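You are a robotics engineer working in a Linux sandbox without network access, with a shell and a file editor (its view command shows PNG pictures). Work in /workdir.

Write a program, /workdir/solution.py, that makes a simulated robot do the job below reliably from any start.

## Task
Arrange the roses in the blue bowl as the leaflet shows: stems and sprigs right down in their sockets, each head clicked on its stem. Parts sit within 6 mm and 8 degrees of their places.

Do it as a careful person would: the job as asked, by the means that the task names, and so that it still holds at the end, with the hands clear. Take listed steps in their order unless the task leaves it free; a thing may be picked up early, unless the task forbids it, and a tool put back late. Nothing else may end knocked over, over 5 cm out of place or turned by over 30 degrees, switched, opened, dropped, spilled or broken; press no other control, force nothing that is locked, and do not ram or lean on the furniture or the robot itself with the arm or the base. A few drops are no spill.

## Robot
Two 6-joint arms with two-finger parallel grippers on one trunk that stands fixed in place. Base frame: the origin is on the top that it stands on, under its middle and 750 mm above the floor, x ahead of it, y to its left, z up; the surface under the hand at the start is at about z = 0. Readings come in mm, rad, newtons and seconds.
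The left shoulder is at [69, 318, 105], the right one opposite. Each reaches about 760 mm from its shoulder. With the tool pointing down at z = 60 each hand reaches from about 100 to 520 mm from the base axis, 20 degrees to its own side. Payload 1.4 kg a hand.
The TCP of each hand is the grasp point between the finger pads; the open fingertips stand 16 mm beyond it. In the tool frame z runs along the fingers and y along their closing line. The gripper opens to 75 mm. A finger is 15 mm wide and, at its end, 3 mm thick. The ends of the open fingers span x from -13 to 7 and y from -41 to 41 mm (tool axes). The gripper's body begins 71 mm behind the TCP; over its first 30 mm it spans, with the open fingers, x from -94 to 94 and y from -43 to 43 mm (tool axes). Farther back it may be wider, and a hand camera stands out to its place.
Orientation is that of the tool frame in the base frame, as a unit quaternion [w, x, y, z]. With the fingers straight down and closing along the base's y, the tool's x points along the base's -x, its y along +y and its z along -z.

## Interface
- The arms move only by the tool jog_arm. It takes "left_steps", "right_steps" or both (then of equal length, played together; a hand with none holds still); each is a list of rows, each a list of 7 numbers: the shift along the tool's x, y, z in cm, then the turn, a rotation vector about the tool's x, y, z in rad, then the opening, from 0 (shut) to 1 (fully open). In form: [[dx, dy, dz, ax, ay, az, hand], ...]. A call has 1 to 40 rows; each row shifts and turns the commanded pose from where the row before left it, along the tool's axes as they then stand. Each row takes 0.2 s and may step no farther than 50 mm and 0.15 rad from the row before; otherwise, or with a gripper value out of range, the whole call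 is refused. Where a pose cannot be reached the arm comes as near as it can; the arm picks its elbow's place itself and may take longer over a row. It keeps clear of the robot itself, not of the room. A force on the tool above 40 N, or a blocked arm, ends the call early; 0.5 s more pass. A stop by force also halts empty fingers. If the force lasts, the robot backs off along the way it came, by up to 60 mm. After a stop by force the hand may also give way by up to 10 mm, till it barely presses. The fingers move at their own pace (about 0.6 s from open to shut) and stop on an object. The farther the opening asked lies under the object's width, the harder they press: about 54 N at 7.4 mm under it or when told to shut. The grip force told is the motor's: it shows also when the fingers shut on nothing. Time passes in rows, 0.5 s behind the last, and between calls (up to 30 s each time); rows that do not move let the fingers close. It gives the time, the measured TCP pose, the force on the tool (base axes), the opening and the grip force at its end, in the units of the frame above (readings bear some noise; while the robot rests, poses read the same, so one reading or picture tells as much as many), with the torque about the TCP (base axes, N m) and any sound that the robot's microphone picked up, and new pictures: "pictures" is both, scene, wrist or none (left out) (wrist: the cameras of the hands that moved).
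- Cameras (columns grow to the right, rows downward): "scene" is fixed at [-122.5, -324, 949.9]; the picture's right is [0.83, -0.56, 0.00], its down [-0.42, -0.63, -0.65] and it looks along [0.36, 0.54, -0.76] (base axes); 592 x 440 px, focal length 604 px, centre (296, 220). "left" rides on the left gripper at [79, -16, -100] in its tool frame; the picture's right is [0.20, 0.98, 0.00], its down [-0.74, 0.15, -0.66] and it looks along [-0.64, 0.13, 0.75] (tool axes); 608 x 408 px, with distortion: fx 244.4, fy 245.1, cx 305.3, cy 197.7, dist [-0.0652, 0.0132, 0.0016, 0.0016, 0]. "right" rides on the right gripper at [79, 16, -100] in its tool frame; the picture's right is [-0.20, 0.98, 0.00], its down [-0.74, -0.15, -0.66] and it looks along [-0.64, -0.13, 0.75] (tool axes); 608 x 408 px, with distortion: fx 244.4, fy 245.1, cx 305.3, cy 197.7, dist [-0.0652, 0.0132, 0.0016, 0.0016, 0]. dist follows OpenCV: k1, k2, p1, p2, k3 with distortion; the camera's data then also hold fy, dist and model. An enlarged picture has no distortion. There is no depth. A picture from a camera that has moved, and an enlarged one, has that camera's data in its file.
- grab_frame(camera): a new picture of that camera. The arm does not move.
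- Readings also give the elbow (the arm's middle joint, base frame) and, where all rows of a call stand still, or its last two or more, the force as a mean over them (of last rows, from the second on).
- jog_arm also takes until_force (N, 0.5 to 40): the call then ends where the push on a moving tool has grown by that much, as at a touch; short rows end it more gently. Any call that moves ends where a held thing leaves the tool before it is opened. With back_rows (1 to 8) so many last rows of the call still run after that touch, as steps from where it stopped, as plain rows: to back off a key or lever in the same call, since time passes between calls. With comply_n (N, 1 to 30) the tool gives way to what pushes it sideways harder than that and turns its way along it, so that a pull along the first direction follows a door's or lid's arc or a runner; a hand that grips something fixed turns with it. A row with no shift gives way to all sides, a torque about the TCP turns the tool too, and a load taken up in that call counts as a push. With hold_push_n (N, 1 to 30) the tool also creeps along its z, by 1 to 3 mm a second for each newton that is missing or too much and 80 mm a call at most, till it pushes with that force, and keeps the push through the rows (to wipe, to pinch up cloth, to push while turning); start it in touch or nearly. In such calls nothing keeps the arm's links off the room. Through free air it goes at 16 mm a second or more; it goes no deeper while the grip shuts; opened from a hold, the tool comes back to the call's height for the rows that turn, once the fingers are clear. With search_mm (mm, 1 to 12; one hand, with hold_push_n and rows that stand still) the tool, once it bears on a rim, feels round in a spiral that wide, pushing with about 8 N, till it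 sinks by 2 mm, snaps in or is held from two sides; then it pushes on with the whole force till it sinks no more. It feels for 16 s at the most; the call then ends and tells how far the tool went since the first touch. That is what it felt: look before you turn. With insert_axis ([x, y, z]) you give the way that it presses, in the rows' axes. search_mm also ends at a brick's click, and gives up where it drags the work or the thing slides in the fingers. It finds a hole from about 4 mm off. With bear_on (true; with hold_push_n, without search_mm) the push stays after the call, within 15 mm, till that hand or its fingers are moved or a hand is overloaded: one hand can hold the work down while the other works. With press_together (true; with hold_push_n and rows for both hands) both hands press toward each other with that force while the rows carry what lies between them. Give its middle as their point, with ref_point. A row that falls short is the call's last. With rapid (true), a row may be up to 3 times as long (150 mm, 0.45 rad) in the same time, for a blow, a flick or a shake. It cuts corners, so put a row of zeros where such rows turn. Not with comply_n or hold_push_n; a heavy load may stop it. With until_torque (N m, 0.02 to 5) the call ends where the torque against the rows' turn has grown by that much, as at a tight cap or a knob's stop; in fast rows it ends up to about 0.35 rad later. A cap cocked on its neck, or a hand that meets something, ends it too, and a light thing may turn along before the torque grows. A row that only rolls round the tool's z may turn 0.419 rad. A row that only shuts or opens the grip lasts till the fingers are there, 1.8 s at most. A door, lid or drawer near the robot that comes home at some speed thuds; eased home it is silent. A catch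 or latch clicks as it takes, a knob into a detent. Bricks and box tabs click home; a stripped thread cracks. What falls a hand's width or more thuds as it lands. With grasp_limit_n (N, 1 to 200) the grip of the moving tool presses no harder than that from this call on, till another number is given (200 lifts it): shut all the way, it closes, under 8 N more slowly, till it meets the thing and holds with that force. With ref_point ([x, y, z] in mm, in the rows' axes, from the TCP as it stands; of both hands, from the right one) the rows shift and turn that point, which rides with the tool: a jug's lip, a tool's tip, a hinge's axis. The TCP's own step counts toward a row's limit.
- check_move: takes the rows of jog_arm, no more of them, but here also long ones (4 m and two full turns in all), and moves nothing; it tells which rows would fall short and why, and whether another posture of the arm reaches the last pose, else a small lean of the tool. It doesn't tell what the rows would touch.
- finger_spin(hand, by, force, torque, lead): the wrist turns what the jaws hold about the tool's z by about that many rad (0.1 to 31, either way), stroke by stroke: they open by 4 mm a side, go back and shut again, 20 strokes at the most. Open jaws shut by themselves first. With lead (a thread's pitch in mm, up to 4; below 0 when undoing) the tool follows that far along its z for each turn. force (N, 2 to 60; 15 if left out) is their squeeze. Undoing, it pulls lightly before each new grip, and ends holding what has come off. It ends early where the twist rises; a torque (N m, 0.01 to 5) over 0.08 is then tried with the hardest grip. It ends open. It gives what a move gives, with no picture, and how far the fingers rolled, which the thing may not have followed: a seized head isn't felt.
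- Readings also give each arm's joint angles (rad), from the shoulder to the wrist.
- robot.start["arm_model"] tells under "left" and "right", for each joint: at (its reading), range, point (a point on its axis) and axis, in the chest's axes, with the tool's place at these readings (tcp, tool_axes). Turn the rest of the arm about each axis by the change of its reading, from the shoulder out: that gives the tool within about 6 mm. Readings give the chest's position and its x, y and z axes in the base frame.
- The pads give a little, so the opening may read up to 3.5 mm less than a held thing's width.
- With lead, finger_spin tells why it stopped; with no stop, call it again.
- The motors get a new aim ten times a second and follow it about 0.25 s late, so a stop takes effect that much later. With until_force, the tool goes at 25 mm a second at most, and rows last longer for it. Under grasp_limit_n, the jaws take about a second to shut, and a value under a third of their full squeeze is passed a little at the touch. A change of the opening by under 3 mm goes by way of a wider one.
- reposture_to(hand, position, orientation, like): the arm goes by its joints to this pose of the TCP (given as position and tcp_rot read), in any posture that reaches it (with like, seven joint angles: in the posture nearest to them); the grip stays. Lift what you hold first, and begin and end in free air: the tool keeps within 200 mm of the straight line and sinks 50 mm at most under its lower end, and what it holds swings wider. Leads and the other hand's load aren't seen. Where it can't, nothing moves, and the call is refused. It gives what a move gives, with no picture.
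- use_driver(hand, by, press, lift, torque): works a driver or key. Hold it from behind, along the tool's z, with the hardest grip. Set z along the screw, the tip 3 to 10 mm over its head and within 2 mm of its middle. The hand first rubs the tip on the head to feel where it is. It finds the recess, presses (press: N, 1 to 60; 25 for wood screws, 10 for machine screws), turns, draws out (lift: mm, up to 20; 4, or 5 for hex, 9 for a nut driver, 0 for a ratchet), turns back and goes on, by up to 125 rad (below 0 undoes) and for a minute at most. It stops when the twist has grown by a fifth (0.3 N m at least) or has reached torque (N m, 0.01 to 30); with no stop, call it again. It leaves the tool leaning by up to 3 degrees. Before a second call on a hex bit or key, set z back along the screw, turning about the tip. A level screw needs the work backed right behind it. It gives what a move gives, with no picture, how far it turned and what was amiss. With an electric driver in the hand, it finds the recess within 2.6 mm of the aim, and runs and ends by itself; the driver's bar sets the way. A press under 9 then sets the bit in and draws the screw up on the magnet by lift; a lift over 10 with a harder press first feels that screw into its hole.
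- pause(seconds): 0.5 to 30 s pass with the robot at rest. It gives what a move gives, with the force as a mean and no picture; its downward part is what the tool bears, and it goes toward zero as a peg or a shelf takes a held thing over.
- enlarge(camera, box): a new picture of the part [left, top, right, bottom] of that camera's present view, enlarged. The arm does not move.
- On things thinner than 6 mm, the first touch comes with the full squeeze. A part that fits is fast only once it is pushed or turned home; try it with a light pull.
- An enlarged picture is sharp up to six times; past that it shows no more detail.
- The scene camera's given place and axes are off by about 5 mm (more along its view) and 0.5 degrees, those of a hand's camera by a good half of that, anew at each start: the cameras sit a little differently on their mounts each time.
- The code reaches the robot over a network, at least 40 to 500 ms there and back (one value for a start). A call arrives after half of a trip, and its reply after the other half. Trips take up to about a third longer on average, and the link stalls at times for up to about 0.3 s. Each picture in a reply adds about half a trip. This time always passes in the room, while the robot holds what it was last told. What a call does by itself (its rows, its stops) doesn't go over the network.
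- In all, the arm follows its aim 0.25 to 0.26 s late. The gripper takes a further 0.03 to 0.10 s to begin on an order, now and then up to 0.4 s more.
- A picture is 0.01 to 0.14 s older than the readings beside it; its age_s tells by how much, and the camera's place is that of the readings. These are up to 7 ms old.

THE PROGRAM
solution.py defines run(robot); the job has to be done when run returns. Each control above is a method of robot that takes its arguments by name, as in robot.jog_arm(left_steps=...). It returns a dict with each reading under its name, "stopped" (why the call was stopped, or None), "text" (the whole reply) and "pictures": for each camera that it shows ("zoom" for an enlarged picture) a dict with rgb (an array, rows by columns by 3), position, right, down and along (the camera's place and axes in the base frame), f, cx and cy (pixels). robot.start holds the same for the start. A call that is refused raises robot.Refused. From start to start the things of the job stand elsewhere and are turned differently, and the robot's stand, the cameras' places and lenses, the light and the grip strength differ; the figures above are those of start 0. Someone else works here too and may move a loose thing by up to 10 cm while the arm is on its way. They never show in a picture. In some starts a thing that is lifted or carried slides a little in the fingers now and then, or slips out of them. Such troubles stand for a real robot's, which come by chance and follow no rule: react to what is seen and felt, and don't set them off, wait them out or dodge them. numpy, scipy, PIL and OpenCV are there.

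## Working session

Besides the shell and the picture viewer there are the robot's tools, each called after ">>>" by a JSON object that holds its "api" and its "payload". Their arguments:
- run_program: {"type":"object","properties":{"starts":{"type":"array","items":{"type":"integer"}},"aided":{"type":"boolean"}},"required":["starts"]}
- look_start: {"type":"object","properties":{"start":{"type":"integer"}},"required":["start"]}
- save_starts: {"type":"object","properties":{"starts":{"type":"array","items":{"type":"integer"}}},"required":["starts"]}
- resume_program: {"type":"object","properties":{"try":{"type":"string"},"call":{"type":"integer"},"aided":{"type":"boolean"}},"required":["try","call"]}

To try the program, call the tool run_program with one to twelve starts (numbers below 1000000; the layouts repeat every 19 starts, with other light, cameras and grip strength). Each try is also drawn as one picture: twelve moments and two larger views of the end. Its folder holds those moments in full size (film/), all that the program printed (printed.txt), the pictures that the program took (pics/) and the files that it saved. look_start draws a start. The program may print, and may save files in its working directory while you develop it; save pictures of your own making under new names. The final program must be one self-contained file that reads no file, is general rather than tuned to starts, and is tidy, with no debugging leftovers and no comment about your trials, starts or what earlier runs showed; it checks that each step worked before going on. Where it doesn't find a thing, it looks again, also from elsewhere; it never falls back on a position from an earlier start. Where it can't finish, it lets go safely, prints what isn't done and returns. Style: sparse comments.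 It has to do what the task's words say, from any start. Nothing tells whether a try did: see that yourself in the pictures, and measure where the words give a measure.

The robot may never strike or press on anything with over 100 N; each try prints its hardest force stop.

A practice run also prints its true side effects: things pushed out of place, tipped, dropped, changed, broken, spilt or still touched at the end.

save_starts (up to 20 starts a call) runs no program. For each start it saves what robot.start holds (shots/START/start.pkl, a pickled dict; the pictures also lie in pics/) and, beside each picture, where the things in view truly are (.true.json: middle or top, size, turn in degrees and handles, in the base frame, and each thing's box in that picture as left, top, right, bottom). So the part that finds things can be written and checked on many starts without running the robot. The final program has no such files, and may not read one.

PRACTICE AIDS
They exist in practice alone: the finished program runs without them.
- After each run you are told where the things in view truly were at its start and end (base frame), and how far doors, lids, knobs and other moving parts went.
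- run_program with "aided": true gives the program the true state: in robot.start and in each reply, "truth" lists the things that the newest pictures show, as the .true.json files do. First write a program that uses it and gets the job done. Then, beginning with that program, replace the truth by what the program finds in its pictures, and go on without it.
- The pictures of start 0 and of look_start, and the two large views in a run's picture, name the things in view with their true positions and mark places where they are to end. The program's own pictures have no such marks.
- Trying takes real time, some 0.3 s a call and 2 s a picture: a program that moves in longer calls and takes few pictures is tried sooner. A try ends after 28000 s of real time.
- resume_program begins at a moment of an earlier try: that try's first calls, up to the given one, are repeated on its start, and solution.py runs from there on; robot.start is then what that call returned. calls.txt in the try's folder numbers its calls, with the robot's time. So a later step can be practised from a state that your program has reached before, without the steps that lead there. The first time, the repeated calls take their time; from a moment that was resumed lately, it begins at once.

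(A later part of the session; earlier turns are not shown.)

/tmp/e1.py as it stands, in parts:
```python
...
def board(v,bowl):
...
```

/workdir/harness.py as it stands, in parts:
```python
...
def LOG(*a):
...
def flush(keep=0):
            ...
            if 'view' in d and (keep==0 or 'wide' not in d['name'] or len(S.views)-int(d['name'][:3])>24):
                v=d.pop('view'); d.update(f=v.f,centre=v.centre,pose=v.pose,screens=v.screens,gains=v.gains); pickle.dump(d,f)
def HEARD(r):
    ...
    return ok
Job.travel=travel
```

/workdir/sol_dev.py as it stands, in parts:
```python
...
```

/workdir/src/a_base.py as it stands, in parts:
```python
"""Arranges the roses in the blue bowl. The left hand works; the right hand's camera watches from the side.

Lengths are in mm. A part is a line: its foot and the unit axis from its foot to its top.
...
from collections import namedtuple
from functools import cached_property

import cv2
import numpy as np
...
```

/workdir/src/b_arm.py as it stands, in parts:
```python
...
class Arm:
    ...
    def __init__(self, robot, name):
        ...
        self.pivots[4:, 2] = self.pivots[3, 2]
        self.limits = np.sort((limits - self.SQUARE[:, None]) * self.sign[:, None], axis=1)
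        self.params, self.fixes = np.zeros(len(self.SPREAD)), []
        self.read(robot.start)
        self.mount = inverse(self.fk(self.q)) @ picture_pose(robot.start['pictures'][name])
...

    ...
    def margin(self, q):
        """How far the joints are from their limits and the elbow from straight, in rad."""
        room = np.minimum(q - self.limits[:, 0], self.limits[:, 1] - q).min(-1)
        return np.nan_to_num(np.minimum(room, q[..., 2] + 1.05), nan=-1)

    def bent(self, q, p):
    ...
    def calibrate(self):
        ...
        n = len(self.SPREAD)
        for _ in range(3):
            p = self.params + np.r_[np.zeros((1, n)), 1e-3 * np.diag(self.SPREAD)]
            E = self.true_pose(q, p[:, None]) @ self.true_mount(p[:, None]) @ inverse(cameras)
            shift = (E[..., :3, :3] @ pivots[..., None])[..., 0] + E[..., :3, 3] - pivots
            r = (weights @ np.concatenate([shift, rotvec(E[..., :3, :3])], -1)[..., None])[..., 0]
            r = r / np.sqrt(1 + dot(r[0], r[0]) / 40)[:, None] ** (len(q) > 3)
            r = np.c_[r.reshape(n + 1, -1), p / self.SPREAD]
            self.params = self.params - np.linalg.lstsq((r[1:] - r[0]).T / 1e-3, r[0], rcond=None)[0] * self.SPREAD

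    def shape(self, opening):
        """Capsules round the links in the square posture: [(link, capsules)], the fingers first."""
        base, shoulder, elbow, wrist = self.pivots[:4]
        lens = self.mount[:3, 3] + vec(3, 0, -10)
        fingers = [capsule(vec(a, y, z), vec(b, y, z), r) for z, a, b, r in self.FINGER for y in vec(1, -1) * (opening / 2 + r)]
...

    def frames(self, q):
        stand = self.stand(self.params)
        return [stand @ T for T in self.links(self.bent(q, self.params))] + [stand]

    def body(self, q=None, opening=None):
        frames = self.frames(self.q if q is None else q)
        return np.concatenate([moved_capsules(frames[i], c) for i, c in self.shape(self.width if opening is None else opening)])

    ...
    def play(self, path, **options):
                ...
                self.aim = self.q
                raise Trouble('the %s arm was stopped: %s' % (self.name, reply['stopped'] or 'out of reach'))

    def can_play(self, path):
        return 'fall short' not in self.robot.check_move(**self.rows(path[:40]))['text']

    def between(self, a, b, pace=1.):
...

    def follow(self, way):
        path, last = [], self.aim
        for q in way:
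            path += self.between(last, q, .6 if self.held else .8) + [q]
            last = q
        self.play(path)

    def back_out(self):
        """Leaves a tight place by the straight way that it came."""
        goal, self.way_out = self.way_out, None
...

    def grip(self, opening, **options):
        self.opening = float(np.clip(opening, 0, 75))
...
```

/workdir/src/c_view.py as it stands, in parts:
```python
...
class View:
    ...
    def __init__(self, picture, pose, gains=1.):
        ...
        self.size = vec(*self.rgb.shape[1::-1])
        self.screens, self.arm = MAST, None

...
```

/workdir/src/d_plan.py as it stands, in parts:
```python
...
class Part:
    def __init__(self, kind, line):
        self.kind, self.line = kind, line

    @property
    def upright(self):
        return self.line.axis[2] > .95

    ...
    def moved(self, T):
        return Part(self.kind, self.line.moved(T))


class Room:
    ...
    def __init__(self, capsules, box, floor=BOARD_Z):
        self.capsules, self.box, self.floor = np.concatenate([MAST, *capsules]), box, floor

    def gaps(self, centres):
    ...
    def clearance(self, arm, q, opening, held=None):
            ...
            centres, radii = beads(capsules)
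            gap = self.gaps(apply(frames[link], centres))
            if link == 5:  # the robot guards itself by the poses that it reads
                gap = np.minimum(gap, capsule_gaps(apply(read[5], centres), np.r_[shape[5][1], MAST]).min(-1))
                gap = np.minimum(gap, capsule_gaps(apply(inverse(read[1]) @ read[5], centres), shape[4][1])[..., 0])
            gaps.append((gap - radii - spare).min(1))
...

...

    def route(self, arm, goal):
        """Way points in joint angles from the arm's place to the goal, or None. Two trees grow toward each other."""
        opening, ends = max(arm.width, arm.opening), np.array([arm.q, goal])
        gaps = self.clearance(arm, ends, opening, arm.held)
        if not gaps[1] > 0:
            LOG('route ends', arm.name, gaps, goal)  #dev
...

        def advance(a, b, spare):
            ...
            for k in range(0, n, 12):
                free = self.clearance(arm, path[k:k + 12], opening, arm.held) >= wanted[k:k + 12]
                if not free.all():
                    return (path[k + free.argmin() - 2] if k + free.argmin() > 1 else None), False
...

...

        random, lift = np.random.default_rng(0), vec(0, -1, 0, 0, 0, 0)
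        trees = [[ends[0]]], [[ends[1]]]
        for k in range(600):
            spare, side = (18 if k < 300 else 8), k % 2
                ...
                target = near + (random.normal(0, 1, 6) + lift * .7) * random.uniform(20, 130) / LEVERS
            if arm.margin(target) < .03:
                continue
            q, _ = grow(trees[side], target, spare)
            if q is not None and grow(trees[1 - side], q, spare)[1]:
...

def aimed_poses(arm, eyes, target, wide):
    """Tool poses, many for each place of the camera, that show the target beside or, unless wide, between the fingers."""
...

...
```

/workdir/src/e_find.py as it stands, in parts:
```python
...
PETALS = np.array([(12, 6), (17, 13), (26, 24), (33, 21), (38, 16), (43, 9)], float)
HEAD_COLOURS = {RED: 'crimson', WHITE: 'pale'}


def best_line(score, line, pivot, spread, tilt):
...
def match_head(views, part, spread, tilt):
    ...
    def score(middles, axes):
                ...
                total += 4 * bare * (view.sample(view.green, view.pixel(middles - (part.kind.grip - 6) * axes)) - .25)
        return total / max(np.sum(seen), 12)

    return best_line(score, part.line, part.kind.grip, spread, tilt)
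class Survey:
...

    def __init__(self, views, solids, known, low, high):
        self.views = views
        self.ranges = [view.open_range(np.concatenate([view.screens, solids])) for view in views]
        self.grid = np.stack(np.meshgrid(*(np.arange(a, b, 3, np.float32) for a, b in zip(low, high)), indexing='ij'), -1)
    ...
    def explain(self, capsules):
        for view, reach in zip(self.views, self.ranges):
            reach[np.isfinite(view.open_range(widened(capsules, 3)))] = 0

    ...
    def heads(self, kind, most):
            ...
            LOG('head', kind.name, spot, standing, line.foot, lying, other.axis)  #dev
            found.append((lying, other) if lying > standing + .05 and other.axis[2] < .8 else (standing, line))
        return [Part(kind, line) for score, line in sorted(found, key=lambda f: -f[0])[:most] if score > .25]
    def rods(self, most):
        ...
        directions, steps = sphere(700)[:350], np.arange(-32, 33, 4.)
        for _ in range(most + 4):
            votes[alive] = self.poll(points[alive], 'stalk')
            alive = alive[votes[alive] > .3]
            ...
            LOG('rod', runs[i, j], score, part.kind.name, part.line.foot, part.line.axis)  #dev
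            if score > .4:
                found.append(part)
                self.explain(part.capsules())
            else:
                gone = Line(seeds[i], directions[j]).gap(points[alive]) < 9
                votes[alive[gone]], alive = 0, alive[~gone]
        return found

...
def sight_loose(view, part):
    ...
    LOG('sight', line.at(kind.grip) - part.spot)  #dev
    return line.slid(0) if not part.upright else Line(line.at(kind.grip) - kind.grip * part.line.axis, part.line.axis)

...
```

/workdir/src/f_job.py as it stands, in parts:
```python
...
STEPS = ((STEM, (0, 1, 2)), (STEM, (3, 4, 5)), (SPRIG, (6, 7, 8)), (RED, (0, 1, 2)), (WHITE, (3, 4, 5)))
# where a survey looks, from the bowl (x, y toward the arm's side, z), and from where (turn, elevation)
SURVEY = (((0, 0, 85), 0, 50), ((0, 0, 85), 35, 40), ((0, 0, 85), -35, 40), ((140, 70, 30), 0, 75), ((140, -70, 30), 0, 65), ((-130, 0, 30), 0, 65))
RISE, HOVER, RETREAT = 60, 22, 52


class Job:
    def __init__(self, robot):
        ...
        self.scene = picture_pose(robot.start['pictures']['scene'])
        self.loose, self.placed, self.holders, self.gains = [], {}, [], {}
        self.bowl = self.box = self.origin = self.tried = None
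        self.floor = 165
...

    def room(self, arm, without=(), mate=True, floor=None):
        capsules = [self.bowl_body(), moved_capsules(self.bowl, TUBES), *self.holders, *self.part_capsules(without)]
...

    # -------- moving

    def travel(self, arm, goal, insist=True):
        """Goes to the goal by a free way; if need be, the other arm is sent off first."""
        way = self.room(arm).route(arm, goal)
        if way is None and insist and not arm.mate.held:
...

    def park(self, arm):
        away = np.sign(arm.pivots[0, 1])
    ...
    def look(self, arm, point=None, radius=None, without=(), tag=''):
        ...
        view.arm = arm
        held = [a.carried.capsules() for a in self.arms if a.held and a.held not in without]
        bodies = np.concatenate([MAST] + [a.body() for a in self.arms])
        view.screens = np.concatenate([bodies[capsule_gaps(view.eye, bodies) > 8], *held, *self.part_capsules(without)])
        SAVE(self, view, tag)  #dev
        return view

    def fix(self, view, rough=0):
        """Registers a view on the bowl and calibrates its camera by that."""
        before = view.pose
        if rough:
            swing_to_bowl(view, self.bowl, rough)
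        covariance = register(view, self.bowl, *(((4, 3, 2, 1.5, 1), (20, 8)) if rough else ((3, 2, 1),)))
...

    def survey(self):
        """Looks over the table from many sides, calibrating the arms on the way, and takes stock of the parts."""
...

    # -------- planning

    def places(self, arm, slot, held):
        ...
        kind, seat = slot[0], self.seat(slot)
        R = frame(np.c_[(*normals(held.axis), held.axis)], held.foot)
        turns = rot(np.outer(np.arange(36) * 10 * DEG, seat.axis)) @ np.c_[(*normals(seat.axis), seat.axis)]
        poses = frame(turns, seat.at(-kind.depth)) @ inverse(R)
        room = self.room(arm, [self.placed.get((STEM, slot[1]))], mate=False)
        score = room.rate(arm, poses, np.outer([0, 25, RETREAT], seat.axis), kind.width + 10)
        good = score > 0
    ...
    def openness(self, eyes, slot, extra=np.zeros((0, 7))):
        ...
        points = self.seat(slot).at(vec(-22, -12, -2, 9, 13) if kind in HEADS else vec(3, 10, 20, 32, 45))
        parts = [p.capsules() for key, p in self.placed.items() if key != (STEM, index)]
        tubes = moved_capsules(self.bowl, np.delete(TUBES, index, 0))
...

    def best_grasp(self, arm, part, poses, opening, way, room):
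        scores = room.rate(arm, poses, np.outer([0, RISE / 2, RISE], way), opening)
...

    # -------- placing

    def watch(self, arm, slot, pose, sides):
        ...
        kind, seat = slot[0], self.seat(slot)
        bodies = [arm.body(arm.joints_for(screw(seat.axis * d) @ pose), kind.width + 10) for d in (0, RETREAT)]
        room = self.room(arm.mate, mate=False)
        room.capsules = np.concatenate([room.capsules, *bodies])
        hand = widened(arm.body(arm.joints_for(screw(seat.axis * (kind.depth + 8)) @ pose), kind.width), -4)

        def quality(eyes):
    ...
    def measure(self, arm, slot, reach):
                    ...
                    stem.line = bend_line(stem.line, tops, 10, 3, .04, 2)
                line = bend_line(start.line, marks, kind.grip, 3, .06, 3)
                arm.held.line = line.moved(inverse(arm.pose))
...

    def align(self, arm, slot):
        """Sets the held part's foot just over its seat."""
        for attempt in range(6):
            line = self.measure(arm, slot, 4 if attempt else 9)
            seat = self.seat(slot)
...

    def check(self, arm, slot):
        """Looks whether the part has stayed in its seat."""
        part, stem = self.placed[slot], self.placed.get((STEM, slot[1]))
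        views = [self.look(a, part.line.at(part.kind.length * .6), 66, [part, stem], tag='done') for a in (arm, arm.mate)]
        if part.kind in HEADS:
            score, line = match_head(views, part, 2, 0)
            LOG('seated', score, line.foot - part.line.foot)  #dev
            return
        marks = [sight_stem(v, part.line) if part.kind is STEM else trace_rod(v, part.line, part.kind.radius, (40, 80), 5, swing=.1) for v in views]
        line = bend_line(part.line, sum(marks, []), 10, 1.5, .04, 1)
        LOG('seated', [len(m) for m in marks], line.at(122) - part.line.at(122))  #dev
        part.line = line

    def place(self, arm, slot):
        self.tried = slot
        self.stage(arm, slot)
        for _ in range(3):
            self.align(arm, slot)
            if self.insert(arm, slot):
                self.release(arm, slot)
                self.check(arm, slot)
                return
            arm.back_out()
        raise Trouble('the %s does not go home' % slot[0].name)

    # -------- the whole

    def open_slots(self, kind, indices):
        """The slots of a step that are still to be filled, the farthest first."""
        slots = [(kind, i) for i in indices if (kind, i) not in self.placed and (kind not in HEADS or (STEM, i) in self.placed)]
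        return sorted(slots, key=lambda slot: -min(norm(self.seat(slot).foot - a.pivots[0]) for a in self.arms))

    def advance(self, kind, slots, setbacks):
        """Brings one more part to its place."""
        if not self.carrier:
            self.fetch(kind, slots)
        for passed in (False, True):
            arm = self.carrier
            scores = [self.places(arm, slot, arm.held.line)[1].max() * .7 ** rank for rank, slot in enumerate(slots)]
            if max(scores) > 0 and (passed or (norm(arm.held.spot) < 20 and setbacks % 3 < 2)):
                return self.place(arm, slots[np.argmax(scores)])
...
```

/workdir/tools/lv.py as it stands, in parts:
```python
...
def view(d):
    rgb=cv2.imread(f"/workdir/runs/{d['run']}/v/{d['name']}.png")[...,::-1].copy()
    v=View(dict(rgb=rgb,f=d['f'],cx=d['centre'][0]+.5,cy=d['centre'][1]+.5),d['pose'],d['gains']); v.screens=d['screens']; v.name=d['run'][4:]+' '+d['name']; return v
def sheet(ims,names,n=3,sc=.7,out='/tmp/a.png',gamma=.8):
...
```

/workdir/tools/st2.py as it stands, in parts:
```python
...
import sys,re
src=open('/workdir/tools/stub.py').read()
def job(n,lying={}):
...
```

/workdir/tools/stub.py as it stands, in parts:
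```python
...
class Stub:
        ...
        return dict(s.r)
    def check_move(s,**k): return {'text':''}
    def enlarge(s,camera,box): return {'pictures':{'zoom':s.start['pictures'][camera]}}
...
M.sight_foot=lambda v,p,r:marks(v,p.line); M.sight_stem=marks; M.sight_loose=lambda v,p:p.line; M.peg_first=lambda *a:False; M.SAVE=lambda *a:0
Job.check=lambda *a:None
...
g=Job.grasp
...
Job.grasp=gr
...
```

```bash
cd /workdir && cat > tools/stock.py <<'EOF'
import sys,glob,re,json,numpy as np
for d in sorted(glob.glob('/workdir/runs/%s_*'%sys.argv[1]),key=lambda d:int(d.split('start')[-1])):
    n=int(d.split('start')[-1]); T=json.load(open('/workdir/shots/%d/pics/000_scene.true.json'%(n%19)))['things']
    T=[(dict(zip(('rose stem','green sprig','red rose head','white rose head'),('ste','spr','red','whi'))).get(t['name']),np.array(t['centre'][:2])) for t in T if 'centre' in t]; T=[t for t in T if t[0]]
    l=next((l for l in open(d+'/out.txt') if ' stock ' in l),'')
    F=[(k,np.array(p.split(),float)[:2],a) for k,p,a in re.findall(r'(ste|spr|red|whi) \[([^\]]*)\](\[[^\]]*\])?',l)]
    if not F: print(n,'no stock'); continue
    off=np.median([min((p-c for kk,c in T if kk==k),key=np.linalg.norm) for k,p,a in F],axis=0)
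    s=[]
    for k,p,a in F:
        m=[i for i,(kk,c) in enumerate(T) if kk==k and np.linalg.norm(p-off-c)<(70 if a else 12)]
        if m: T.pop(m[0])
        else: s.append('extra %s %s%s'%(k,(p-off).round(),a))
    print(n,off.round(),s,['missing %s %s'%t for t in T])
EOF
python3 tools/stock.py 011
```

```text
19 [6. 1.] [] []
20 [ -7. -12.] ['extra ste [295. 415.]'] ['missing spr [422. 176.]']
21 [-7. -4.] ['extra ste [500. 409.]'] []
22 [9. 5.] ['extra ste [239. 361.]'] ['missing spr [422. 126.]']
23 [9. 2.] ['extra spr [244. 408.]'] ['missing spr [497. 342.]']
24 [16. 10.] [] []
25 [-5.  5.] [] []
27 [ -5. -14.] [] []
```

View /workdir/shots/8/pics/000_scene.png

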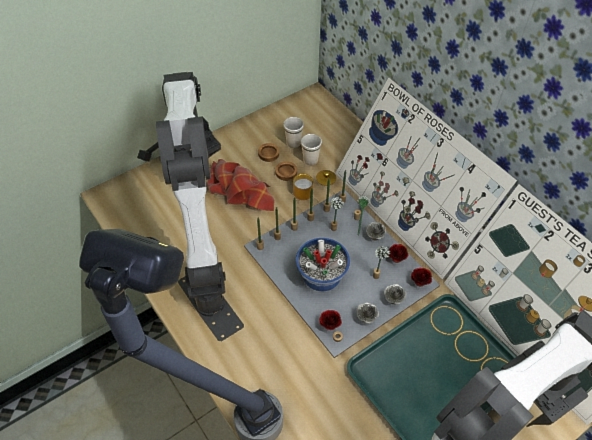

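```bash
cd /workdir && cat > /tmp/s2.py <<'EOF'
import glob,re,numpy as np,collections,sys
H=[];Rr=[];c=collections.Counter()
for f in glob.glob('/workdir/runs/%s_*/out.txt'%sys.argv[1]):
    for l in open(f):
        m=re.search(r'seated (-?[\d.]+) \[(.*)\]',l)
        if m: H.append([float(m[1])]+[float(x) for x in m[2].split()])
        m=re.search(r'seated (\[.*?\]) \[(.*)\]',l)
        if m: c[m[1]]+=1; Rr.append([float(x) for x in m[2].split()])
np.set_printoptions(precision=2,suppress=True,linewidth=200)
H=np.array(H); print(np.sort(H[:,0])); print(np.sort(H[:,3])); print(c); print(np.sort(np.array(Rr)[:,2]))
EOF
python3 /tmp/s2.py 011; python3 - <<'EOF'
import sys,json; sys.path.insert(0,'/workdir')
from main import *
import pickle
s=pickle.load(open('/workdir/shots/8/start.pkl','rb')); p=s['pictures']['scene']; v=View(p,picture_pose(p))
print(v.on_level(np.array([[245,247.],[335,356],[440,286]]),8).round(), [ (t['name'],t['centre']) for t in json.load(open('/workdir/shots/8/pics/000_scene.true.json'))['things'] if 'centre' in t and ('head' in t['name'] or 'sprig' in t['name'] or 'stem' in t['name'])])
EOF
```

```text
[0.39 0.41 0.41 0.42 0.42 0.43 0.43 0.46 0.46 0.46 0.48 0.48 0.5  0.51 0.51 0.52 0.53 0.54 0.56 0.57 0.59 0.69 0.69 0.7  0.72 0.72 0.73 0.73 0.73 0.73 0.75 0.75 0.75 0.77 0.78 0.79 0.79 0.79 0.8
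 0.8  0.81 0.84 0.85 0.86 0.87]
[-2.44 -2.26 -1.35 -1.14 -0.9  -0.77 -0.72 -0.57 -0.51 -0.44 -0.37 -0.26 -0.23 -0.14 -0.13 -0.11 -0.08  0.32  0.38  0.45  0.45  0.53  0.84  0.88  1.03  1.05  1.11  1.29  1.34  1.41  1.61  1.68  1.73
  1.88  1.89  1.98  2.1   2.36  2.88  3.04  3.06  3.32  3.87  3.92  5.09]
Counter({'[3, 3]': 28, '[2, 2]': 20, '[3, 2]': 19, '[0, 2]': 2})
[-5.3  -3.45 -3.38 -3.03 -2.82 -2.79 -2.77 -2.68 -2.64 -2.64 -2.61 -2.57 -2.44 -2.37 -2.36 -2.34 -2.33 -2.32 -2.28 -2.24 -2.23 -2.2  -2.18 -2.17 -2.16 -2.14 -2.08 -2.06 -2.03 -2.   -1.97 -1.93 -1.84
 -1.8  -1.75 -1.67 -1.55 -1.54 -1.52 -1.34 -1.32 -1.22 -1.18 -1.14 -1.11 -1.11 -1.09 -0.99 -0.97 -0.93 -0.88 -0.87 -0.84 -0.83 -0.75 -0.73 -0.72 -0.71 -0.7  -0.53 -0.52 -0.41 -0.38 -0.16  0.11  0.24
  0.45  1.4   2.42]
[[204. 381.   8.]
 [208.  17.   8.]
 [523.  14.   8.]] [('rose stem', [242.0, 361.0, 69.0]), ('rose stem', [294.0, 361.0, 69.0]), ('green sprig', [508.0, 289.0, 16.0]), ('rose stem', [346.0, 361.0, 69.0]), ('rose stem', [398.0, 361.0, 69.0]), ('green sprig', [427.0, 299.0, 68.0]), ('rose stem', [450.0, 361.0, 69.0]), ('rose stem', [502.0, 361.0, 69.0]), ('green sprig', [422.0, 126.0, 68.0]), ('red rose head', [251.0, 88.0, 30.0]), ('white rose head', [330.0, 54.0, 30.0]), ('red rose head', [496.0, 54.0, 30.0]), ('white rose head', [413.0, 54.0, 30.0]), ('red rose head', [496.0, 137.0, 30.0]), ('white rose head', [496.0, 220.0, 30.0])]
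```

```bash
cd /workdir && cp -r src src_011 && python3 - <<'EOF'
import re
def sub(path, pairs):
    s=open(path).read()
    for a,b in pairs:
        assert s.count(a)==1,(path,a,s.count(a))
        s=s.replace(a,b)
    open(path,'w').write(s)

sub('src/a_base.py',[('''"""Arranges the roses in the blue bowl. The left hand works; the right hand's camera watches from the side.
''','''"""Arranges the roses in the blue bowl. One hand sets each part while the other hand's camera watches from the side.
'''),('from functools import cached_property\n','from functools import cached_property\nfrom itertools import permutations\n')])

sub('src/b_arm.py',[
('''        self.limits = np.sort((limits - self.SQUARE[:, None]) * self.sign[:, None], axis=1)
''','''        self.limits = np.sort((limits - self.SQUARE[:, None]) * self.sign[:, None], axis=1)
        self.limits[2, 0], self.limits[4] = -1.05, (-1.42, 1.42)  # short of a straight elbow and a locked wrist
'''),
('''        """How far the joints are from their limits and the elbow from straight, in rad."""
        room = np.minimum(q - self.limits[:, 0], self.limits[:, 1] - q).min(-1)
        return np.nan_to_num(np.minimum(room, q[..., 2] + 1.05), nan=-1)
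''','''        """How far the joints are from their limits and the wrist from the base's axis, in rad."""
        room = np.minimum(q - self.limits[:, 0], self.limits[:, 1] - q).min(-1)
        slant, spans = np.cumsum(q[..., 1:4], -1), np.diff(self.pivots[1:5], axis=0)
        ahead = np.cos(slant) @ spans[:, 0] + np.sin(slant) @ spans[:, 2]
        return np.nan_to_num(np.minimum(room, (ahead - 30) / 300), nan=-1)
'''),
('''    def frames(self, q):
        stand = self.stand(self.params)
        return [stand @ T for T in self.links(self.bent(q, self.params))] + [stand]

    def body(self, q=None, opening=None):
        frames = self.frames(self.q if q is None else q)
''','''    def frames(self, q, true=True):
        p = self.params * true
        stand = self.stand(p)
        return [stand @ T for T in self.links(self.bent(q, p))] + [stand]

    def body(self, q=None, opening=None, true=True):
        frames = self.frames(self.q if q is None else q, true)
'''),
('''                raise Trouble('the %s arm was stopped: %s' % (self.name, reply['stopped'] or 'out of reach'))
''','''                raise Trouble('the %s arm was stopped: %s' % (self.name, reply['stopped'] or 'out of reach'))
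'''),
('''    def follow(self, way):
        path, last = [], self.aim
        for q in way:
            path += self.between(last, q, .6 if self.held else .8) + [q]
            last = q
        self.play(path)
''','''    def follow(self, way):
        """Goes through way points in joint angles, as far as the robot finds them in reach."""
        path = [q for a, b in zip([self.aim] + way, way) for q in self.between(a, b, .6 if self.held else .8) + [b]]
        for k in range(0, len(path), 40):
            if not self.can_play(path[k:]):
                return False
            self.play(path[k:k + 40])
        return True
'''),
('''        return 'fall short' not in self.robot.check_move(**self.rows(path[:40]))['text']
''','''        text = self.robot.check_move(**self.rows(path[:40]))['text']
        LOG('check', self.name, text[:300], self.aim, path[-1]) if 'every row is in reach' not in text else 0  #dev
        return 'fall short' not in text
'''),
])

sub('src/d_plan.py',[
('''    def __init__(self, kind, line):
        self.kind, self.line = kind, line
''','''    def __init__(self, kind, line, doubt=.06):
        self.kind, self.line, self.doubt = kind, line, doubt  # doubt: of its axis, in rad
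'''),
("return self.line.axis[2] > .95","return self.line.axis[2] > .75"),
("return Part(self.kind, self.line.moved(T))","return Part(self.kind, self.line.moved(T), self.doubt)"),
('''        self.capsules, self.box, self.floor = np.concatenate([MAST, *capsules]), box, floor
''','''        self.capsules, self.guard, self.box, self.floor = np.concatenate([MAST, *capsules]), MAST, box, floor

    def add_arm(self, arm, q=None, opening=None):
        """The robot guards itself by the poses that it reads, so these count as well as the true ones."""
        self.capsules = np.r_[self.capsules, widened(arm.body(q, opening), 8)]
        self.guard = np.r_[self.guard, widened(arm.body(q, opening, False), 5)]
'''),
('''            gap = self.gaps(apply(frames[link], centres))
            if link == 5:  # the robot guards itself by the poses that it reads
                gap = np.minimum(gap, capsule_gaps(apply(read[5], centres), np.r_[shape[5][1], MAST]).min(-1))
''','''            guard = np.r_[self.guard, shape[5][1]]
            gap = np.minimum(self.gaps(apply(frames[link], centres)), capsule_gaps(apply(read[link], centres), guard).min(-1))
            if link == 5:
'''),
("    def route(self, arm, goal):","    def route(self, arm, goal, random):"),
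('''        gaps = self.clearance(arm, ends, opening, arm.held)
''','''        gaps, margin = self.clearance(arm, ends, opening, arm.held), min(arm.margin(ends).min() - .01, .1)
'''),
('''                free = self.clearance(arm, path[k:k + 12], opening, arm.held) >= wanted[k:k + 12]
''','''                free = (self.clearance(arm, path[k:k + 12], opening, arm.held) >= wanted[k:k + 12]) & (arm.margin(path[k:k + 12]) > margin)
'''),
("        random, lift = np.random.default_rng(0), vec(0, -1, 0, 0, 0, 0)\n        trees = [[ends[0]]], [[ends[1]]]\n","        trees, lift = ([[ends[0]]], [[ends[1]]]), vec(0, -1, 0, 0, 0, 0)\n"),
('''            if arm.margin(target) < .03:
                continue
''','''            target = np.clip(target, arm.limits[:, 0] + margin + .01, arm.limits[:, 1] - margin - .01)
'''),
('''def aimed_poses(''','''def holding(held, line):
    """Tool poses all round a line that lay the held line on it."""
    turns = rot(np.outer(np.arange(36) * 10 * DEG, line.axis)) @ np.c_[(*normals(line.axis), line.axis)]
    return frame(turns, line.foot) @ inverse(frame(np.c_[(*normals(held.axis), held.axis)], held.foot))


def aimed_poses('''),
])

sub('src/e_find.py',[
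('''HEAD_COLOURS = {RED: 'crimson', WHITE: 'pale'}
''','''HEAD_COLOURS = {RED: 'crimson', WHITE: 'pale'}
RESTING = {STEM: 0., SPRIG: .13, RED: .53, WHITE: .53}  # the rise of a lying part's axis
'''),
('''        return total / max(np.sum(seen), 12)
''','''        return total / max(np.sum(seen), 12) - .3 * abs(axes[:, 2] - RESTING[part.kind]) * (tilt > 0)
'''),
("other.axis[2] < .8 else","other.axis[2] < .75 else"),
('''            if score > .4:
                found.append(part)
                self.explain(part.capsules())
            else:
                gone = Line(seeds[i], directions[j]).gap(points[alive]) < 9
                votes[alive[gone]], alive = 0, alive[~gone]
''','''            twin = any(other.line.gap(part.line.at(vec(35, 85))).max() < 14 and norm(other.spot - part.spot) < 90 for other in found)
            borne = part.bottom < 35 or norm((part.line.at(60) - self.middle)[:2]) < 120
            if score > .4 and borne and not twin:
                found.append(part)
                self.explain(part.capsules())
            gone = capsule_gaps(points[alive], capsule(*Line(seeds[i], directions[j]).at(vec(-70, 70)), 9)[None])[:, 0] < 0
            votes[alive[gone]], alive = 0, alive[~gone]
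'''),
("        for _ in range(most + 4):\n","        for _ in range(most + 7):\n"),
('''    def __init__(self, views, solids, known, low, high):
        self.views = views
''','''    def __init__(self, views, solids, known, middle):
        self.views, self.middle = views, middle
        low, high = (20, middle[1] - 340, 2), (middle[0] + 220, middle[1] + 270, 140)
'''),
("view.open_range(widened(capsules, 3))","view.open_range(widened(capsules, 4))"),
("    return line.slid(0) if not part.upright else Line(line.at(kind.grip) - kind.grip * part.line.axis, part.line.axis)","    return Line(line.at(kind.grip) - kind.grip * part.line.axis, part.line.axis) if part.upright else line"),
])
EOF
```

```text
(no output)
```

```bash
cd /workdir && python3 - <<'EOF'
s=open('src/f_job.py').read()
def cut(a,b,new):
    global s
    i=s.index(a); j=s.index(b,i) if b else len(s)
    s=s[:i]+new+s[j:]
def rep(a,b):
    global s
    assert s.count(a)==1,(a,s.count(a)); s=s.replace(a,b)
rep("""# where a survey looks""","""SLOTS = [(kind, index) for kind, indices in STEPS for index in indices]
# where a survey looks""")
rep("RISE, HOVER, RETREAT = 60, 22, 52\n","""INSPECTION = (((0, 0, 130), 25, 30), ((0, 0, 130), -25, 45))
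TILTS = {True: (20, 28, 36, 44, 52, 60), False: (-100, -80, -60, -44, 28, 36, 44, 52, 60, 70, 80, 90, 105)}
BOARD = np.array([[-100, -180], [195, 165]])
FINGERTIPS = np.array([[-13, 0, 16], [7, 0, 16]])
RISE, HOVER, RETREAT = 60, 22, 52
""")
rep("self.loose, self.placed, self.holders, self.gains = [], {}, [], {}","self.loose, self.placed, self.holders, self.misses, self.gains = [], {}, [], [], {}")
rep("self.bowl = self.box = self.origin = self.tried = None","self.bowl = self.box = None")
cut("    def room(self","    # -------- moving",'''    def parts_in(self, slot):
        return [part for (_, index), part in self.placed.items() if index == slot[1]]

    def room(self, arm, without=(), mate=True, floor=None):
        capsules = [self.bowl_body(), moved_capsules(self.bowl, TUBES), *self.holders, *self.part_capsules(without)]
        if mate and arm.mate.held:
            capsules.append(arm.mate.carried.capsules())
        room = Room(capsules, self.box, self.floor if floor is None else floor)
        if mate:
            room.add_arm(arm.mate)
        return room

''')
cut("        way = self.room(arm).route(arm, goal)","    def park",'''        for _ in range(3):
            way = self.room(arm).route(arm, goal, self.random)
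            if way is not None and arm.follow(way):
                return True
            if insist and not arm.mate.held:
                self.park(arm.mate)
            elif way is None:
                break
        if insist:
            raise Trouble('no free way for the %s arm' % arm.name)
        return False

''')
rep('''        held = [a.carried.capsules() for a in self.arms if a.held and a.held not in without]
        bodies = np.concatenate([MAST] + [a.body() for a in self.arms])
        view.screens = np.concatenate([bodies[capsule_gaps(view.eye, bodies) > 8], *held, *self.part_capsules(without)])
        SAVE(self, view, tag)  #dev
        return view
''','''        held = [a.carried.capsules() for a in self.arms if a.held and a.held not in without]
        bodies = np.concatenate([MAST] + [a.body() for a in self.arms])
        view.bodies = np.concatenate([bodies[capsule_gaps(view.eye, bodies) > 8], *held])
        self.screen([view], without)
        SAVE(self, view, tag)  #dev
        return view

    def screen(self, views, without=()):
        for view in views:
            view.screens = np.concatenate([view.bodies, *self.part_capsules(without)])
''')
cut("    def survey(self)","    # -------- planning",'''    def survey(self, outlooks=SURVEY):
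        """Looks over the table from many sides, calibrating the arms on the way, and takes stock of the parts."""
        self.find_bowl()
        self.loose, self.floor, shots = [], 165, []
        for arm in self.arms:
            arm.opening = 75
        for arm in self.arms:
            for offset, turn, elevation in outlooks:
                target = self.bowl[:3, 3] + offset * vec(1, np.sign(arm.pivots[0, 1]), 1)
                if self.face(arm, target, turn + self.random.uniform(-15, 15), elevation):
                    if arm.shows(arm.pose, self.middle):
                        radius, rough = ((110, 45), (80, 18), (80, 9))[min(len(arm.fixes), 2)]
                        self.fix(self.look(arm, self.middle, radius, tag='cal'), rough)
                    shots.append((self.look(arm, tag='wide'), arm.q))
            self.park(arm)
        if min(len(arm.fixes) for arm in self.arms) < 2:
            raise Trouble('a hand camera does not find the bowl')
        for view, q in shots:
            view.pose = view.arm.true_pose(q) @ view.arm.true_mount()
        views = [view for view, _ in shots]
        views += [self.look(None, self.bowl[:3, 3] + spot, r, tag='wide') for spot, r in ((vec(70, 0, 30), 200), (-110 * EX, 280))]
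        self.audit(views)
        if len(self.placed) < len(SLOTS):
            self.take_stock(views)

    def stands(self, slot, views):
        """Whether the views show a part in the slot; None if they do not tell."""
        part = self.placed.get(slot) or self.seated(slot)
        self.screen(views, self.parts_in(slot))
        if part.kind in HEADS:
            views = [view for view in views if view.sees(part.spot + 15 * sphere(12)).mean() > .4]
            score = match_head(views, part, 2.5, 0)[0] if views else None
            LOG('stands', slot[0].name, slot[1], len(views), score) if slot in self.placed or score and score > .1 else 0  #dev
            return score and bool(score > .27)
        views = [view for view in views if view.sees(part.line.at(np.linspace(36, 84, 9))).mean() > .7]
        shown = [bool(trace_rod(view, part.line, part.kind.radius, (36, 84), 4, swing=.1)) for view in views]
        LOG('stands', slot[0].name, slot[1], sum(shown), len(shown)) if slot in self.placed or sum(shown) > 1 else 0  #dev
        return bool(np.mean(shown) > .45) if len(shown) > 1 else None

    def audit(self, views):
        """Corrects the list of the filled slots. A stem that bears its head needs no look."""
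        for slot in reversed(SLOTS):
            kind, index = slot
            if (STEM, index) in self.placed if kind in HEADS else len(self.parts_in(slot)) < 2:
                filled = self.stands(slot, views)
                if filled and slot not in self.placed:
                    self.placed[slot] = self.seated(slot)
                elif filled is False:
                    self.placed.pop(slot, None)
        self.screen(views)

    def take_stock(self, views):
        known = np.concatenate([moved_capsules(self.bowl, TUBES), *self.part_capsules()])
        survey = Survey(views, self.bowl_body(), known, self.middle)
        spare = min(len(self.misses), 2)

        def missing(*kinds):
            count = sum(slot[0] in kinds and slot not in self.placed for slot in SLOTS)
            return count and count + spare

        self.loose = survey.rods(missing(STEM, SPRIG)) + [part for kind in HEADS for part in survey.heads(kind, missing(kind))]
        self.holders += [capsule(p.line.foot, p.line.at(2 if p.kind in HEADS else 15), 9)[None] for p in self.loose if p.line.axis[2] > .99]
        spots = np.array([p.line.at(s)[:2] for p in self.loose for s in (0, p.kind.length)] + [self.middle[:2] + 150, self.middle[:2] - 100])
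        self.box = np.array([spots.min(0) - 120, np.minimum(spots.max(0) + [40, 60], [self.middle[0] + 225, np.inf])])
        self.floor = BOARD_Z
        STOCK(self)  #dev

''')
rep('''        R = frame(np.c_[(*normals(held.axis), held.axis)], held.foot)
        turns = rot(np.outer(np.arange(36) * 10 * DEG, seat.axis)) @ np.c_[(*normals(seat.axis), seat.axis)]
        poses = frame(turns, seat.at(-kind.depth)) @ inverse(R)
        room = self.room(arm, [self.placed.get((STEM, slot[1]))], mate=False)
''','''        poses = holding(held, seat.slid(-kind.depth))
        room = self.room(arm, self.parts_in(slot), mate=False)
''')
rep("if key != (STEM, index)]","if key[1] != index]")
cut("    def best_grasp(","    # -------- placing",'''    def grasps(self, part):
        """The best grasp of a part for each arm and each tilt of the fingers, with scores up to 1."""
        kind, opening, way = part.kind, min(part.kind.width + 24, 75), part.line.axis if part.upright else UP
        trust = .2 ** sum(norm(miss - part.spot) < 20 for miss in self.misses)
        for arm in self.arms:
            room = self.room(arm, [part], False, BOARD_Z if part.upright else min(BOARD_Z, part.bottom - 8))
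            for tilt in TILTS[part.upright]:
                poses = hand_poses(part.line, kind.grip, tilt * DEG)
                if not part.upright:
                    poses = poses[(abs(poses[:, 2, 1]) < (.6 if kind in HEADS else .1)) & (poses[:, 2, 2] < (-.92 if kind is STEM else -.6))]
                    poses[:, 2, 3] += np.maximum(part.bottom - apply(poses, FINGERTIPS)[..., 2].min(1), 0)
                scores = room.rate(arm, poses, np.outer([0, RISE / 2, RISE], way), opening) if len(poses) else [0]
                if max(scores) > 0:
                    liking = np.exp(-abs(tilt - (44 if kind in HEADS else 34)) / 45 - norm(arm.pivots[0] - self.middle) / 800)
                    yield Plan(min(max(scores) / 10, 1) * liking * trust, arm, part, poses[np.argmax(scores)], opening, way)

    def prospects(self, parts, slots):
        """For each part and slot, the best grasp; one that does not suit the slot scores next to nothing."""
        best, fits = {}, {}
        for part in parts:
            for plan in self.grasps(part):
                held = part.line.moved(inverse(plan.pose))
                for slot in slots:
                    key = plan.arm, slot, *np.rint(held.foot)
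                    if key not in fits:
                        fits[key] = max(self.places(plan.arm, slot, held)[1].max() / 20, 1e-5)
                    if (part, slot) not in best or plan.score * fits[key] > best[part, slot].score:
                        best[part, slot] = plan._replace(score=plan.score * fits[key])
        return best

    def choose(self, kind, slots):
        """The next grasp and its slot, chosen so that the other slots can still be filled when the bowl is fuller."""
        parts, placed = [part for part in self.loose if part.kind is kind], self.placed
        now = self.prospects(parts, slots)
        if not now:
            raise Trouble('no %s is %s' % (kind.name, 'within reach' if parts else 'to be seen'))
        self.placed = {**placed, **{slot: self.seated(slot) for slot in slots}}
        later = {pair: plan.score for pair, plan in self.prospects(parts * (len(slots) > 1), slots).items()}
        self.placed = placed

        def worth(pair):
            others, rest = [p for p in parts if p is not pair[0]], [s for s in slots if s != pair[1]]
            orders = permutations(others, min(len(others), len(rest)))
            outlook = max(np.prod([later.get(p, 0) + .01 for p in zip(order, rest)]) for order in orders)
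            return now[pair].score * outlook * .85 ** slots.index(pair[1])

        pair = max(now, key=worth)
        return now[pair], pair[1]

    # -------- picking

    def fetch(self, kind, slots):
        """Takes a part of this kind, and gives the slot that it is meant for."""
        for _ in range(3):
            plan, slot = self.choose(kind, slots)
            LOG('plan', kind.name, plan.part.line.foot, plan.score, plan.arm.name, angle(plan.pose[:3, 2], -plan.part.line.axis) / DEG, slot[1])  #dev
            self.make_way(plan.arm, plan.arm.joints_for(np.array([plan.pose, screw(RISE * plan.way) @ plan.pose])))
            if self.grasp(plan):
                self.loose.remove(plan.part)
                plan.arm.back_out()
                return slot
        raise Trouble('the ends of the %s cannot be told apart' % kind.name)

    def grasp(self, plan):
        """Takes the part after a close look. Gives False if that shows a stem to lie the other way round."""
        arm, part, kind = plan.arm, plan.part, plan.part.kind
        arm.opening = plan.opening
        self.travel(arm, arm.joints_for(screw(RISE * plan.way) @ plan.pose))
        view = self.look(arm, part.line.at(kind.length * .55), 45 if kind in HEADS else 65 if part.upright else 85, [part], tag='pre')
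        line = sight_loose(view, part)
        if line is None:
            self.misses.append(part.spot)
            raise Trouble('the %s is not where it was' % kind.name)
        if kind is STEM and not part.upright and peg_first(view, line):
            part.line = Line(line.at(kind.length), -line.axis)
            return False
        pose = screw(line.at(kind.grip) - part.spot, turn_onto(part.line.axis, line.axis), part.spot) @ plan.pose
        part.line = line
        arm.approach(pose, not part.upright and kind not in HEADS)
        arm.grip(0)
        LOG('grip', arm.width)  #dev
        if not kind.width * .55 < arm.width < kind.width + 5:
            self.misses.append(part.spot)
            raise Trouble('the fingers missed the %s' % kind.name)
        arm.held = Part(kind, line.moved(inverse(arm.pose)), .06 if line.axis[2] > .99 else .15)
        arm.way_out = arm.joints_for(screw(RISE * plan.way) @ arm.pose)
        return True

    def resting_part(self, kind):
        """A part as it might rest somewhere on the board."""
        rise = 1 if kind in HEADS and self.random.random() < .5 else RESTING[kind]
        axis = heading(np.array(self.random.uniform(0, 2 * np.pi))) * np.sqrt(1 - rise ** 2) + rise * UP
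        part = Part(kind, Line(np.r_[self.middle[:2] + self.random.uniform(*BOARD), 0] - axis * kind.length / 2, axis))
        return part.moved(screw((BOARD_Z - part.bottom) * UP))

    def put_down(self, arm, slots=()):
        """Lays the held part on a free spot of the board, from where it can be taken to one of the slots."""
        kind, room, opening = arm.held.kind, self.room(arm, mate=False, floor=BOARD_Z - 6), min(arm.width + 16, 75)
        for drop in np.repeat([0, 16, 32, 55], 150):
            part = self.resting_part(kind)
            centres, radii = beads(part.capsules())
            spots = centres[:, :2] - self.middle[:2]
            if (spots < BOARD[0]).any() or (spots > BOARD[1]).any() or (capsule_gaps(centres, room.capsules).min(1) - radii).min() < 14:
                continue
            poses = frame(p=drop * UP) @ holding(arm.held.line, part.line)
            scores = room.rate(arm, poses, np.outer([0, RISE], UP), opening)
            if scores.max() > 0 and (not slots or any(plan.score > .005 for plan in self.prospects([part], slots).values())):
                pose = poses[scores.argmax()]
                LOG('put down', part.line, drop, scores.max())  #dev
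                self.make_way(arm, arm.joints_for(pose[None]))
                self.travel(arm, arm.joints_for(screw(RISE * UP) @ pose))
                arm.approach(pose, True)
                arm.grip(opening)
                arm.held = None
                self.loose.append(part)
                return arm.back_out()
        raise Trouble('there is no place to lay the %s down' % kind.name)

''')
rep('''        bodies = [arm.body(arm.joints_for(screw(seat.axis * d) @ pose), kind.width + 10) for d in (0, RETREAT)]
        room = self.room(arm.mate, mate=False)
        room.capsules = np.concatenate([room.capsules, *bodies])
''','''        room = self.room(arm.mate, mate=False)
        for height in (0, RETREAT):
            room.add_arm(arm, arm.joints_for(screw(seat.axis * height) @ pose), kind.width + 10)
''')
rep("line = bend_line(start.line, marks, kind.grip, 3, .06, 3)","line = bend_line(start.line, marks, kind.grip, 3, start.doubt, 3)")
rep("    def align(self, arm, slot):","    def align(self, arm, slot, reach):")
rep("4 if attempt else 9)","4 if attempt else reach)")
cut("    def check(self",None,'''    def check(self, arm, slot):
        """Looks whether the part has stayed in its seat, and how it leans there."""
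        part = self.placed[slot]
        where = part.line.at(part.kind.length * .6), 66, self.parts_in(slot)
        views = [self.look(looker, *where, tag='done') for looker in (arm, arm.mate)]
        if not (self.stands(slot, views) and self.stands(slot, views) or self.stands(slot, views + [self.look(None, *where, tag='done')])):
            raise Trouble('the %s does not show in its seat' % part.kind.name)
        if part.kind not in HEADS:
            marks = [sight_stem(v, part.line) if part.kind is STEM else trace_rod(v, part.line, part.kind.radius, (40, 80), 5, swing=.1) for v in views]
            line = bend_line(part.line, sum(marks, []), 10, 1.5, .04, 1)
            LOG('lean', [len(m) for m in marks], line.at(122) - part.line.at(122))  #dev
            part.line = line
        LOG('seated', slot[0].name, slot[1])  #dev

    def place(self, arm, slot, reach):
        self.stage(arm, slot)
        for _ in range(3):
            self.align(arm, slot, reach)
            if self.insert(arm, slot):
                self.release(arm, slot)
                return self.check(arm, slot)
            arm.back_out()
        raise Trouble('the %s does not go home' % slot[0].name)

    # -------- the whole

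    def open_slots(self, kind, indices):
        """The slots of a step that can be filled next, the farthest first."""
        slots = [(kind, i) for i in indices if (kind, i) not in self.placed and (kind not in HEADS or (STEM, i) in self.placed)]
        return sorted(slots, key=lambda slot: -min(norm(self.seat(slot).foot - a.pivots[0]) for a in self.arms))

    def advance(self, kind, slots, setbacks):
        """Brings one more part to its place, or lays the held one down for a better grasp."""
        if self.carrier and (self.carrier.held.kind is not kind or setbacks % 4 == 3):
            self.put_down(self.carrier, slots * (self.carrier.held.kind is kind))
        wanted = None if self.carrier else self.fetch(kind, slots)
        arm = self.carrier
        scores = [self.places(arm, slot, arm.held.line)[1].max() * (20 if slot == wanted else self.random.uniform(.5, 1)) for slot in slots]
        if max(scores) <= 0:
            self.put_down(arm, slots)
            return self.advance(kind, slots, 0)
        self.place(arm, slots[np.argmax(scores)], 9 + 4 * (setbacks % 4))

    def recover(self):
        """Frees the hands and finds out how things stand."""
        for arm in self.arms:
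            arm.play([arm.aim])
            if arm.held and arm.width < arm.held.kind.radius:
                arm.held = None
            if not arm.held and arm.opening == 0:
                arm.grip(arm.width + 20)
            arm.back_out()
        if self.carrier:
            self.find_bowl()
        else:
            self.survey()

    def work(self):
        """Does the steps in their order. A step is given up after too many setbacks in a row."""
        self.find_bowl()
        for arm in self.arms:
            arm.follow([arm.aim - vec(0, .4, 0, 0, 0, 0)])
        setbacks, sure, inspected, step = dict.fromkeys(STEPS, 0), False, False, STEPS[0]
        for _ in range(70):
            try:
                if not sure:
                    self.recover()
                sure = True
                steps = [s for s in STEPS if setbacks[s] < 8 and self.open_slots(*s)]
                if steps:
                    step, inspected = steps[0], False
                    self.advance(step[0], self.open_slots(*step), setbacks[step])
                    setbacks[step] = 0
                elif inspected or self.carrier:
                    return
                else:
                    self.survey(INSPECTION)
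                    inspected = True
            except (Trouble, self.robot.Refused) as trouble:
                print(trouble)
                LOG('TROUBLE', trouble)  #dev
                setbacks[step] += 1
                sure = False

    def leave(self):
        for arm in sorted(self.arms, key=lambda arm: bool(arm.held)):
            arm.back_out()
            if arm.held:
                self.put_down(arm)
            self.park(arm)


def run(robot):
    job = Job(robot)
    for stage in (job.work, job.leave):
        try:
            stage()
        except (Trouble, robot.Refused) as trouble:
            print(trouble)
        if job.bowl is None:
            break
    for kind, index in SLOTS:
        if (kind, index) not in job.placed:
            print('Not done: a %s for a %s socket' % (kind.name, SOCKETS[index].colour))
''')
s=s.replace("self.stands(slot, views) and self.stands(slot, views) or","self.stands(slot, views) or")
open('src/f_job.py','w').write(s)
s=open('src/b_arm.py').read()
rep('''    def grip(self''','''    def approach(self, T, touch):
        """Goes straight to a pose in a tight place; with touch, down till the fingertips or the load bear lightly."""
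        if not self.can_play(self.straight(T, 12)):
            raise Trouble('the %s arm cannot get there' % self.name)
        self.way_out = self.aim
        self.settle(screw(12 * touch * UP) @ T, 1.5)
        if touch:
            self.shift(-15 * UP, 4)

    def grip(self''')
open('src/b_arm.py','w').write(s)
s=open('src/c_view.py').read()
rep("self.screens, self.arm = MAST, None","self.screens, self.bodies, self.arm = MAST, MAST, None")
open('src/c_view.py','w').write(s)
s=open('harness.py').read()
rep("screens=v.screens,","screens=v.screens,bodies=v.bodies,")
rep("Job.travel=travel","""Job.travel=travel
_advance=Job.advance
def advance(self,*a):
    r=self.robot; self.robot=None
    for x in self.arms: x.robot=None
    pickle.dump(self,open('job%03d.pkl'%S.n,'wb')); self.robot=r
    for x in self.arms: x.robot=r
    return _advance(self,*a)
Job.advance=advance""")
open('harness.py','w').write(s)
open('sol_dev.py','w').write('''import sys
sys.path.insert(0,'/workdir')
import harness, main
def run(robot):
    harness.wrap(robot, main.run)
''')
s=open('tools/stub.py').read()
rep("Job.check=lambda *a:None","Job.check=lambda j,a,slot:M.LOG('seated',slot[0].name,slot[1]); Job.audit=lambda *a:None")
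rep("return {'text':''}","return {'text':'every row is in reach'}")
rep("def gr(self,plan): st.w[plan.arm.name]=plan.part.kind.width if abs((plan.pose[:3,3]-plan.part.line.foot)@plan.part.line.axis-plan.part.kind.grip)<15 else 4.5;","def gr(self,plan): st.w[plan.arm.name]=plan.part.kind.width;")
open('tools/stub.py','w').write(s)
s=open('tools/lv.py').read()
rep("v.screens=d['screens'];","v.screens=d['screens']; v.bodies=d.get('bodies',MAST);")
open('tools/lv.py','w').write(s)
EOF
cp sol_dev.py solution.py; ./build.sh; time python3 tools/stub.py 1; grep -E 'plan|TROUBLE|put|Error|line ' /tmp/dry/out.txt | cut -c1-150
```

```text
no free way for the right arm
no free way for the right arm
no free way for the right arm
the white head does not show over its seat
no free way for the right arm
no free way for the right arm
the white head does not show over its seat
no free way for the right arm
Not done: a white head for a white socket
[56 62s cpu4] plan stem [242. 411.   8.] 0.56 left 36.00 0
[81 93s cpu6] plan stem [294. 411.   8.] 0.69 left 36.00 2
[109 129s cpu8] plan stem [346. 411.   8.] 0.69 left 36.00 1
[136 165s cpu9] plan stem [398. 411.   8.] 0.20 left 44.00 5
[163 205s cpu11] plan stem [450. 411.   8.] 0.62 left 36.00 3
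[187 243s cpu12] plan stem [502. 411.   8.] 0.18 left 20.00 4
[213 288s cpu14] plan sprig [497. 342.   8.] 0.17 left 52.00 6
[235 316s cpu16] plan sprig [427. 349.   8.] 0.63 left 28.00 8
[257 346s cpu17] plan sprig [422. 176.   8.] 0.58 left 28.00 7
[283 393s cpu19] plan red head [496. 187.   8.] 0.60 left 36.00 1
[306 427s cpu21] plan red head [496. 104.   8.] 0.57 left 44.00 2
[329 464s cpu22] plan red head [156. 151.   0.] 0.19 left 44.00 0
[352 501s cpu24] plan white head [413. 104.   8.] 0.46 right 44.00 5
[373 527s cpu25] plan white head [482. 285.   8.] 0.40 left 44.00 3
[396 563s cpu26] plan white head [330. 104.   8.] 0.46 right 44.00 4
[405 580s cpu28] TROUBLE no free way for the right arm
[407 582s cpu29] TROUBLE no free way for the right arm
[409 583s cpu30] TROUBLE no free way for the right arm
[411 585s cpu30] put down Line(foot=array([252.23, 149.49,   9.  ]), axis=array([0., 0., 1.])) 0 2.40
[418 599s cpu31] plan white head [252.23 149.49   9.  ] 0.25 right 52.00 4
[429 615s cpu34] TROUBLE the white head does not show over its seat
[432 617s cpu36] TROUBLE no free way for the right arm
[434 619s cpu38] TROUBLE no free way for the right arm
[440 622s cpu41] TROUBLE the white head does not show over its seat
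[443 625s cpu41] put down Line(foot=array([255.52,  94.09,   9.  ]), axis=array([0., 0., 1.])) 0 12.39
[450 641s cpu41] plan white head [255.52  94.09   9.  ] 0.46 right 44.00 4
[457 650s cpu42] TROUBLE no free way for the right arm
[459 652s cpu42] put down Line(foot=array([245.48, 112.62,   9.  ]), axis=array([0., 0., 1.])) 0 19.87
real	0m42.564s
user	0m41.100s
sys	0m1.555s
```

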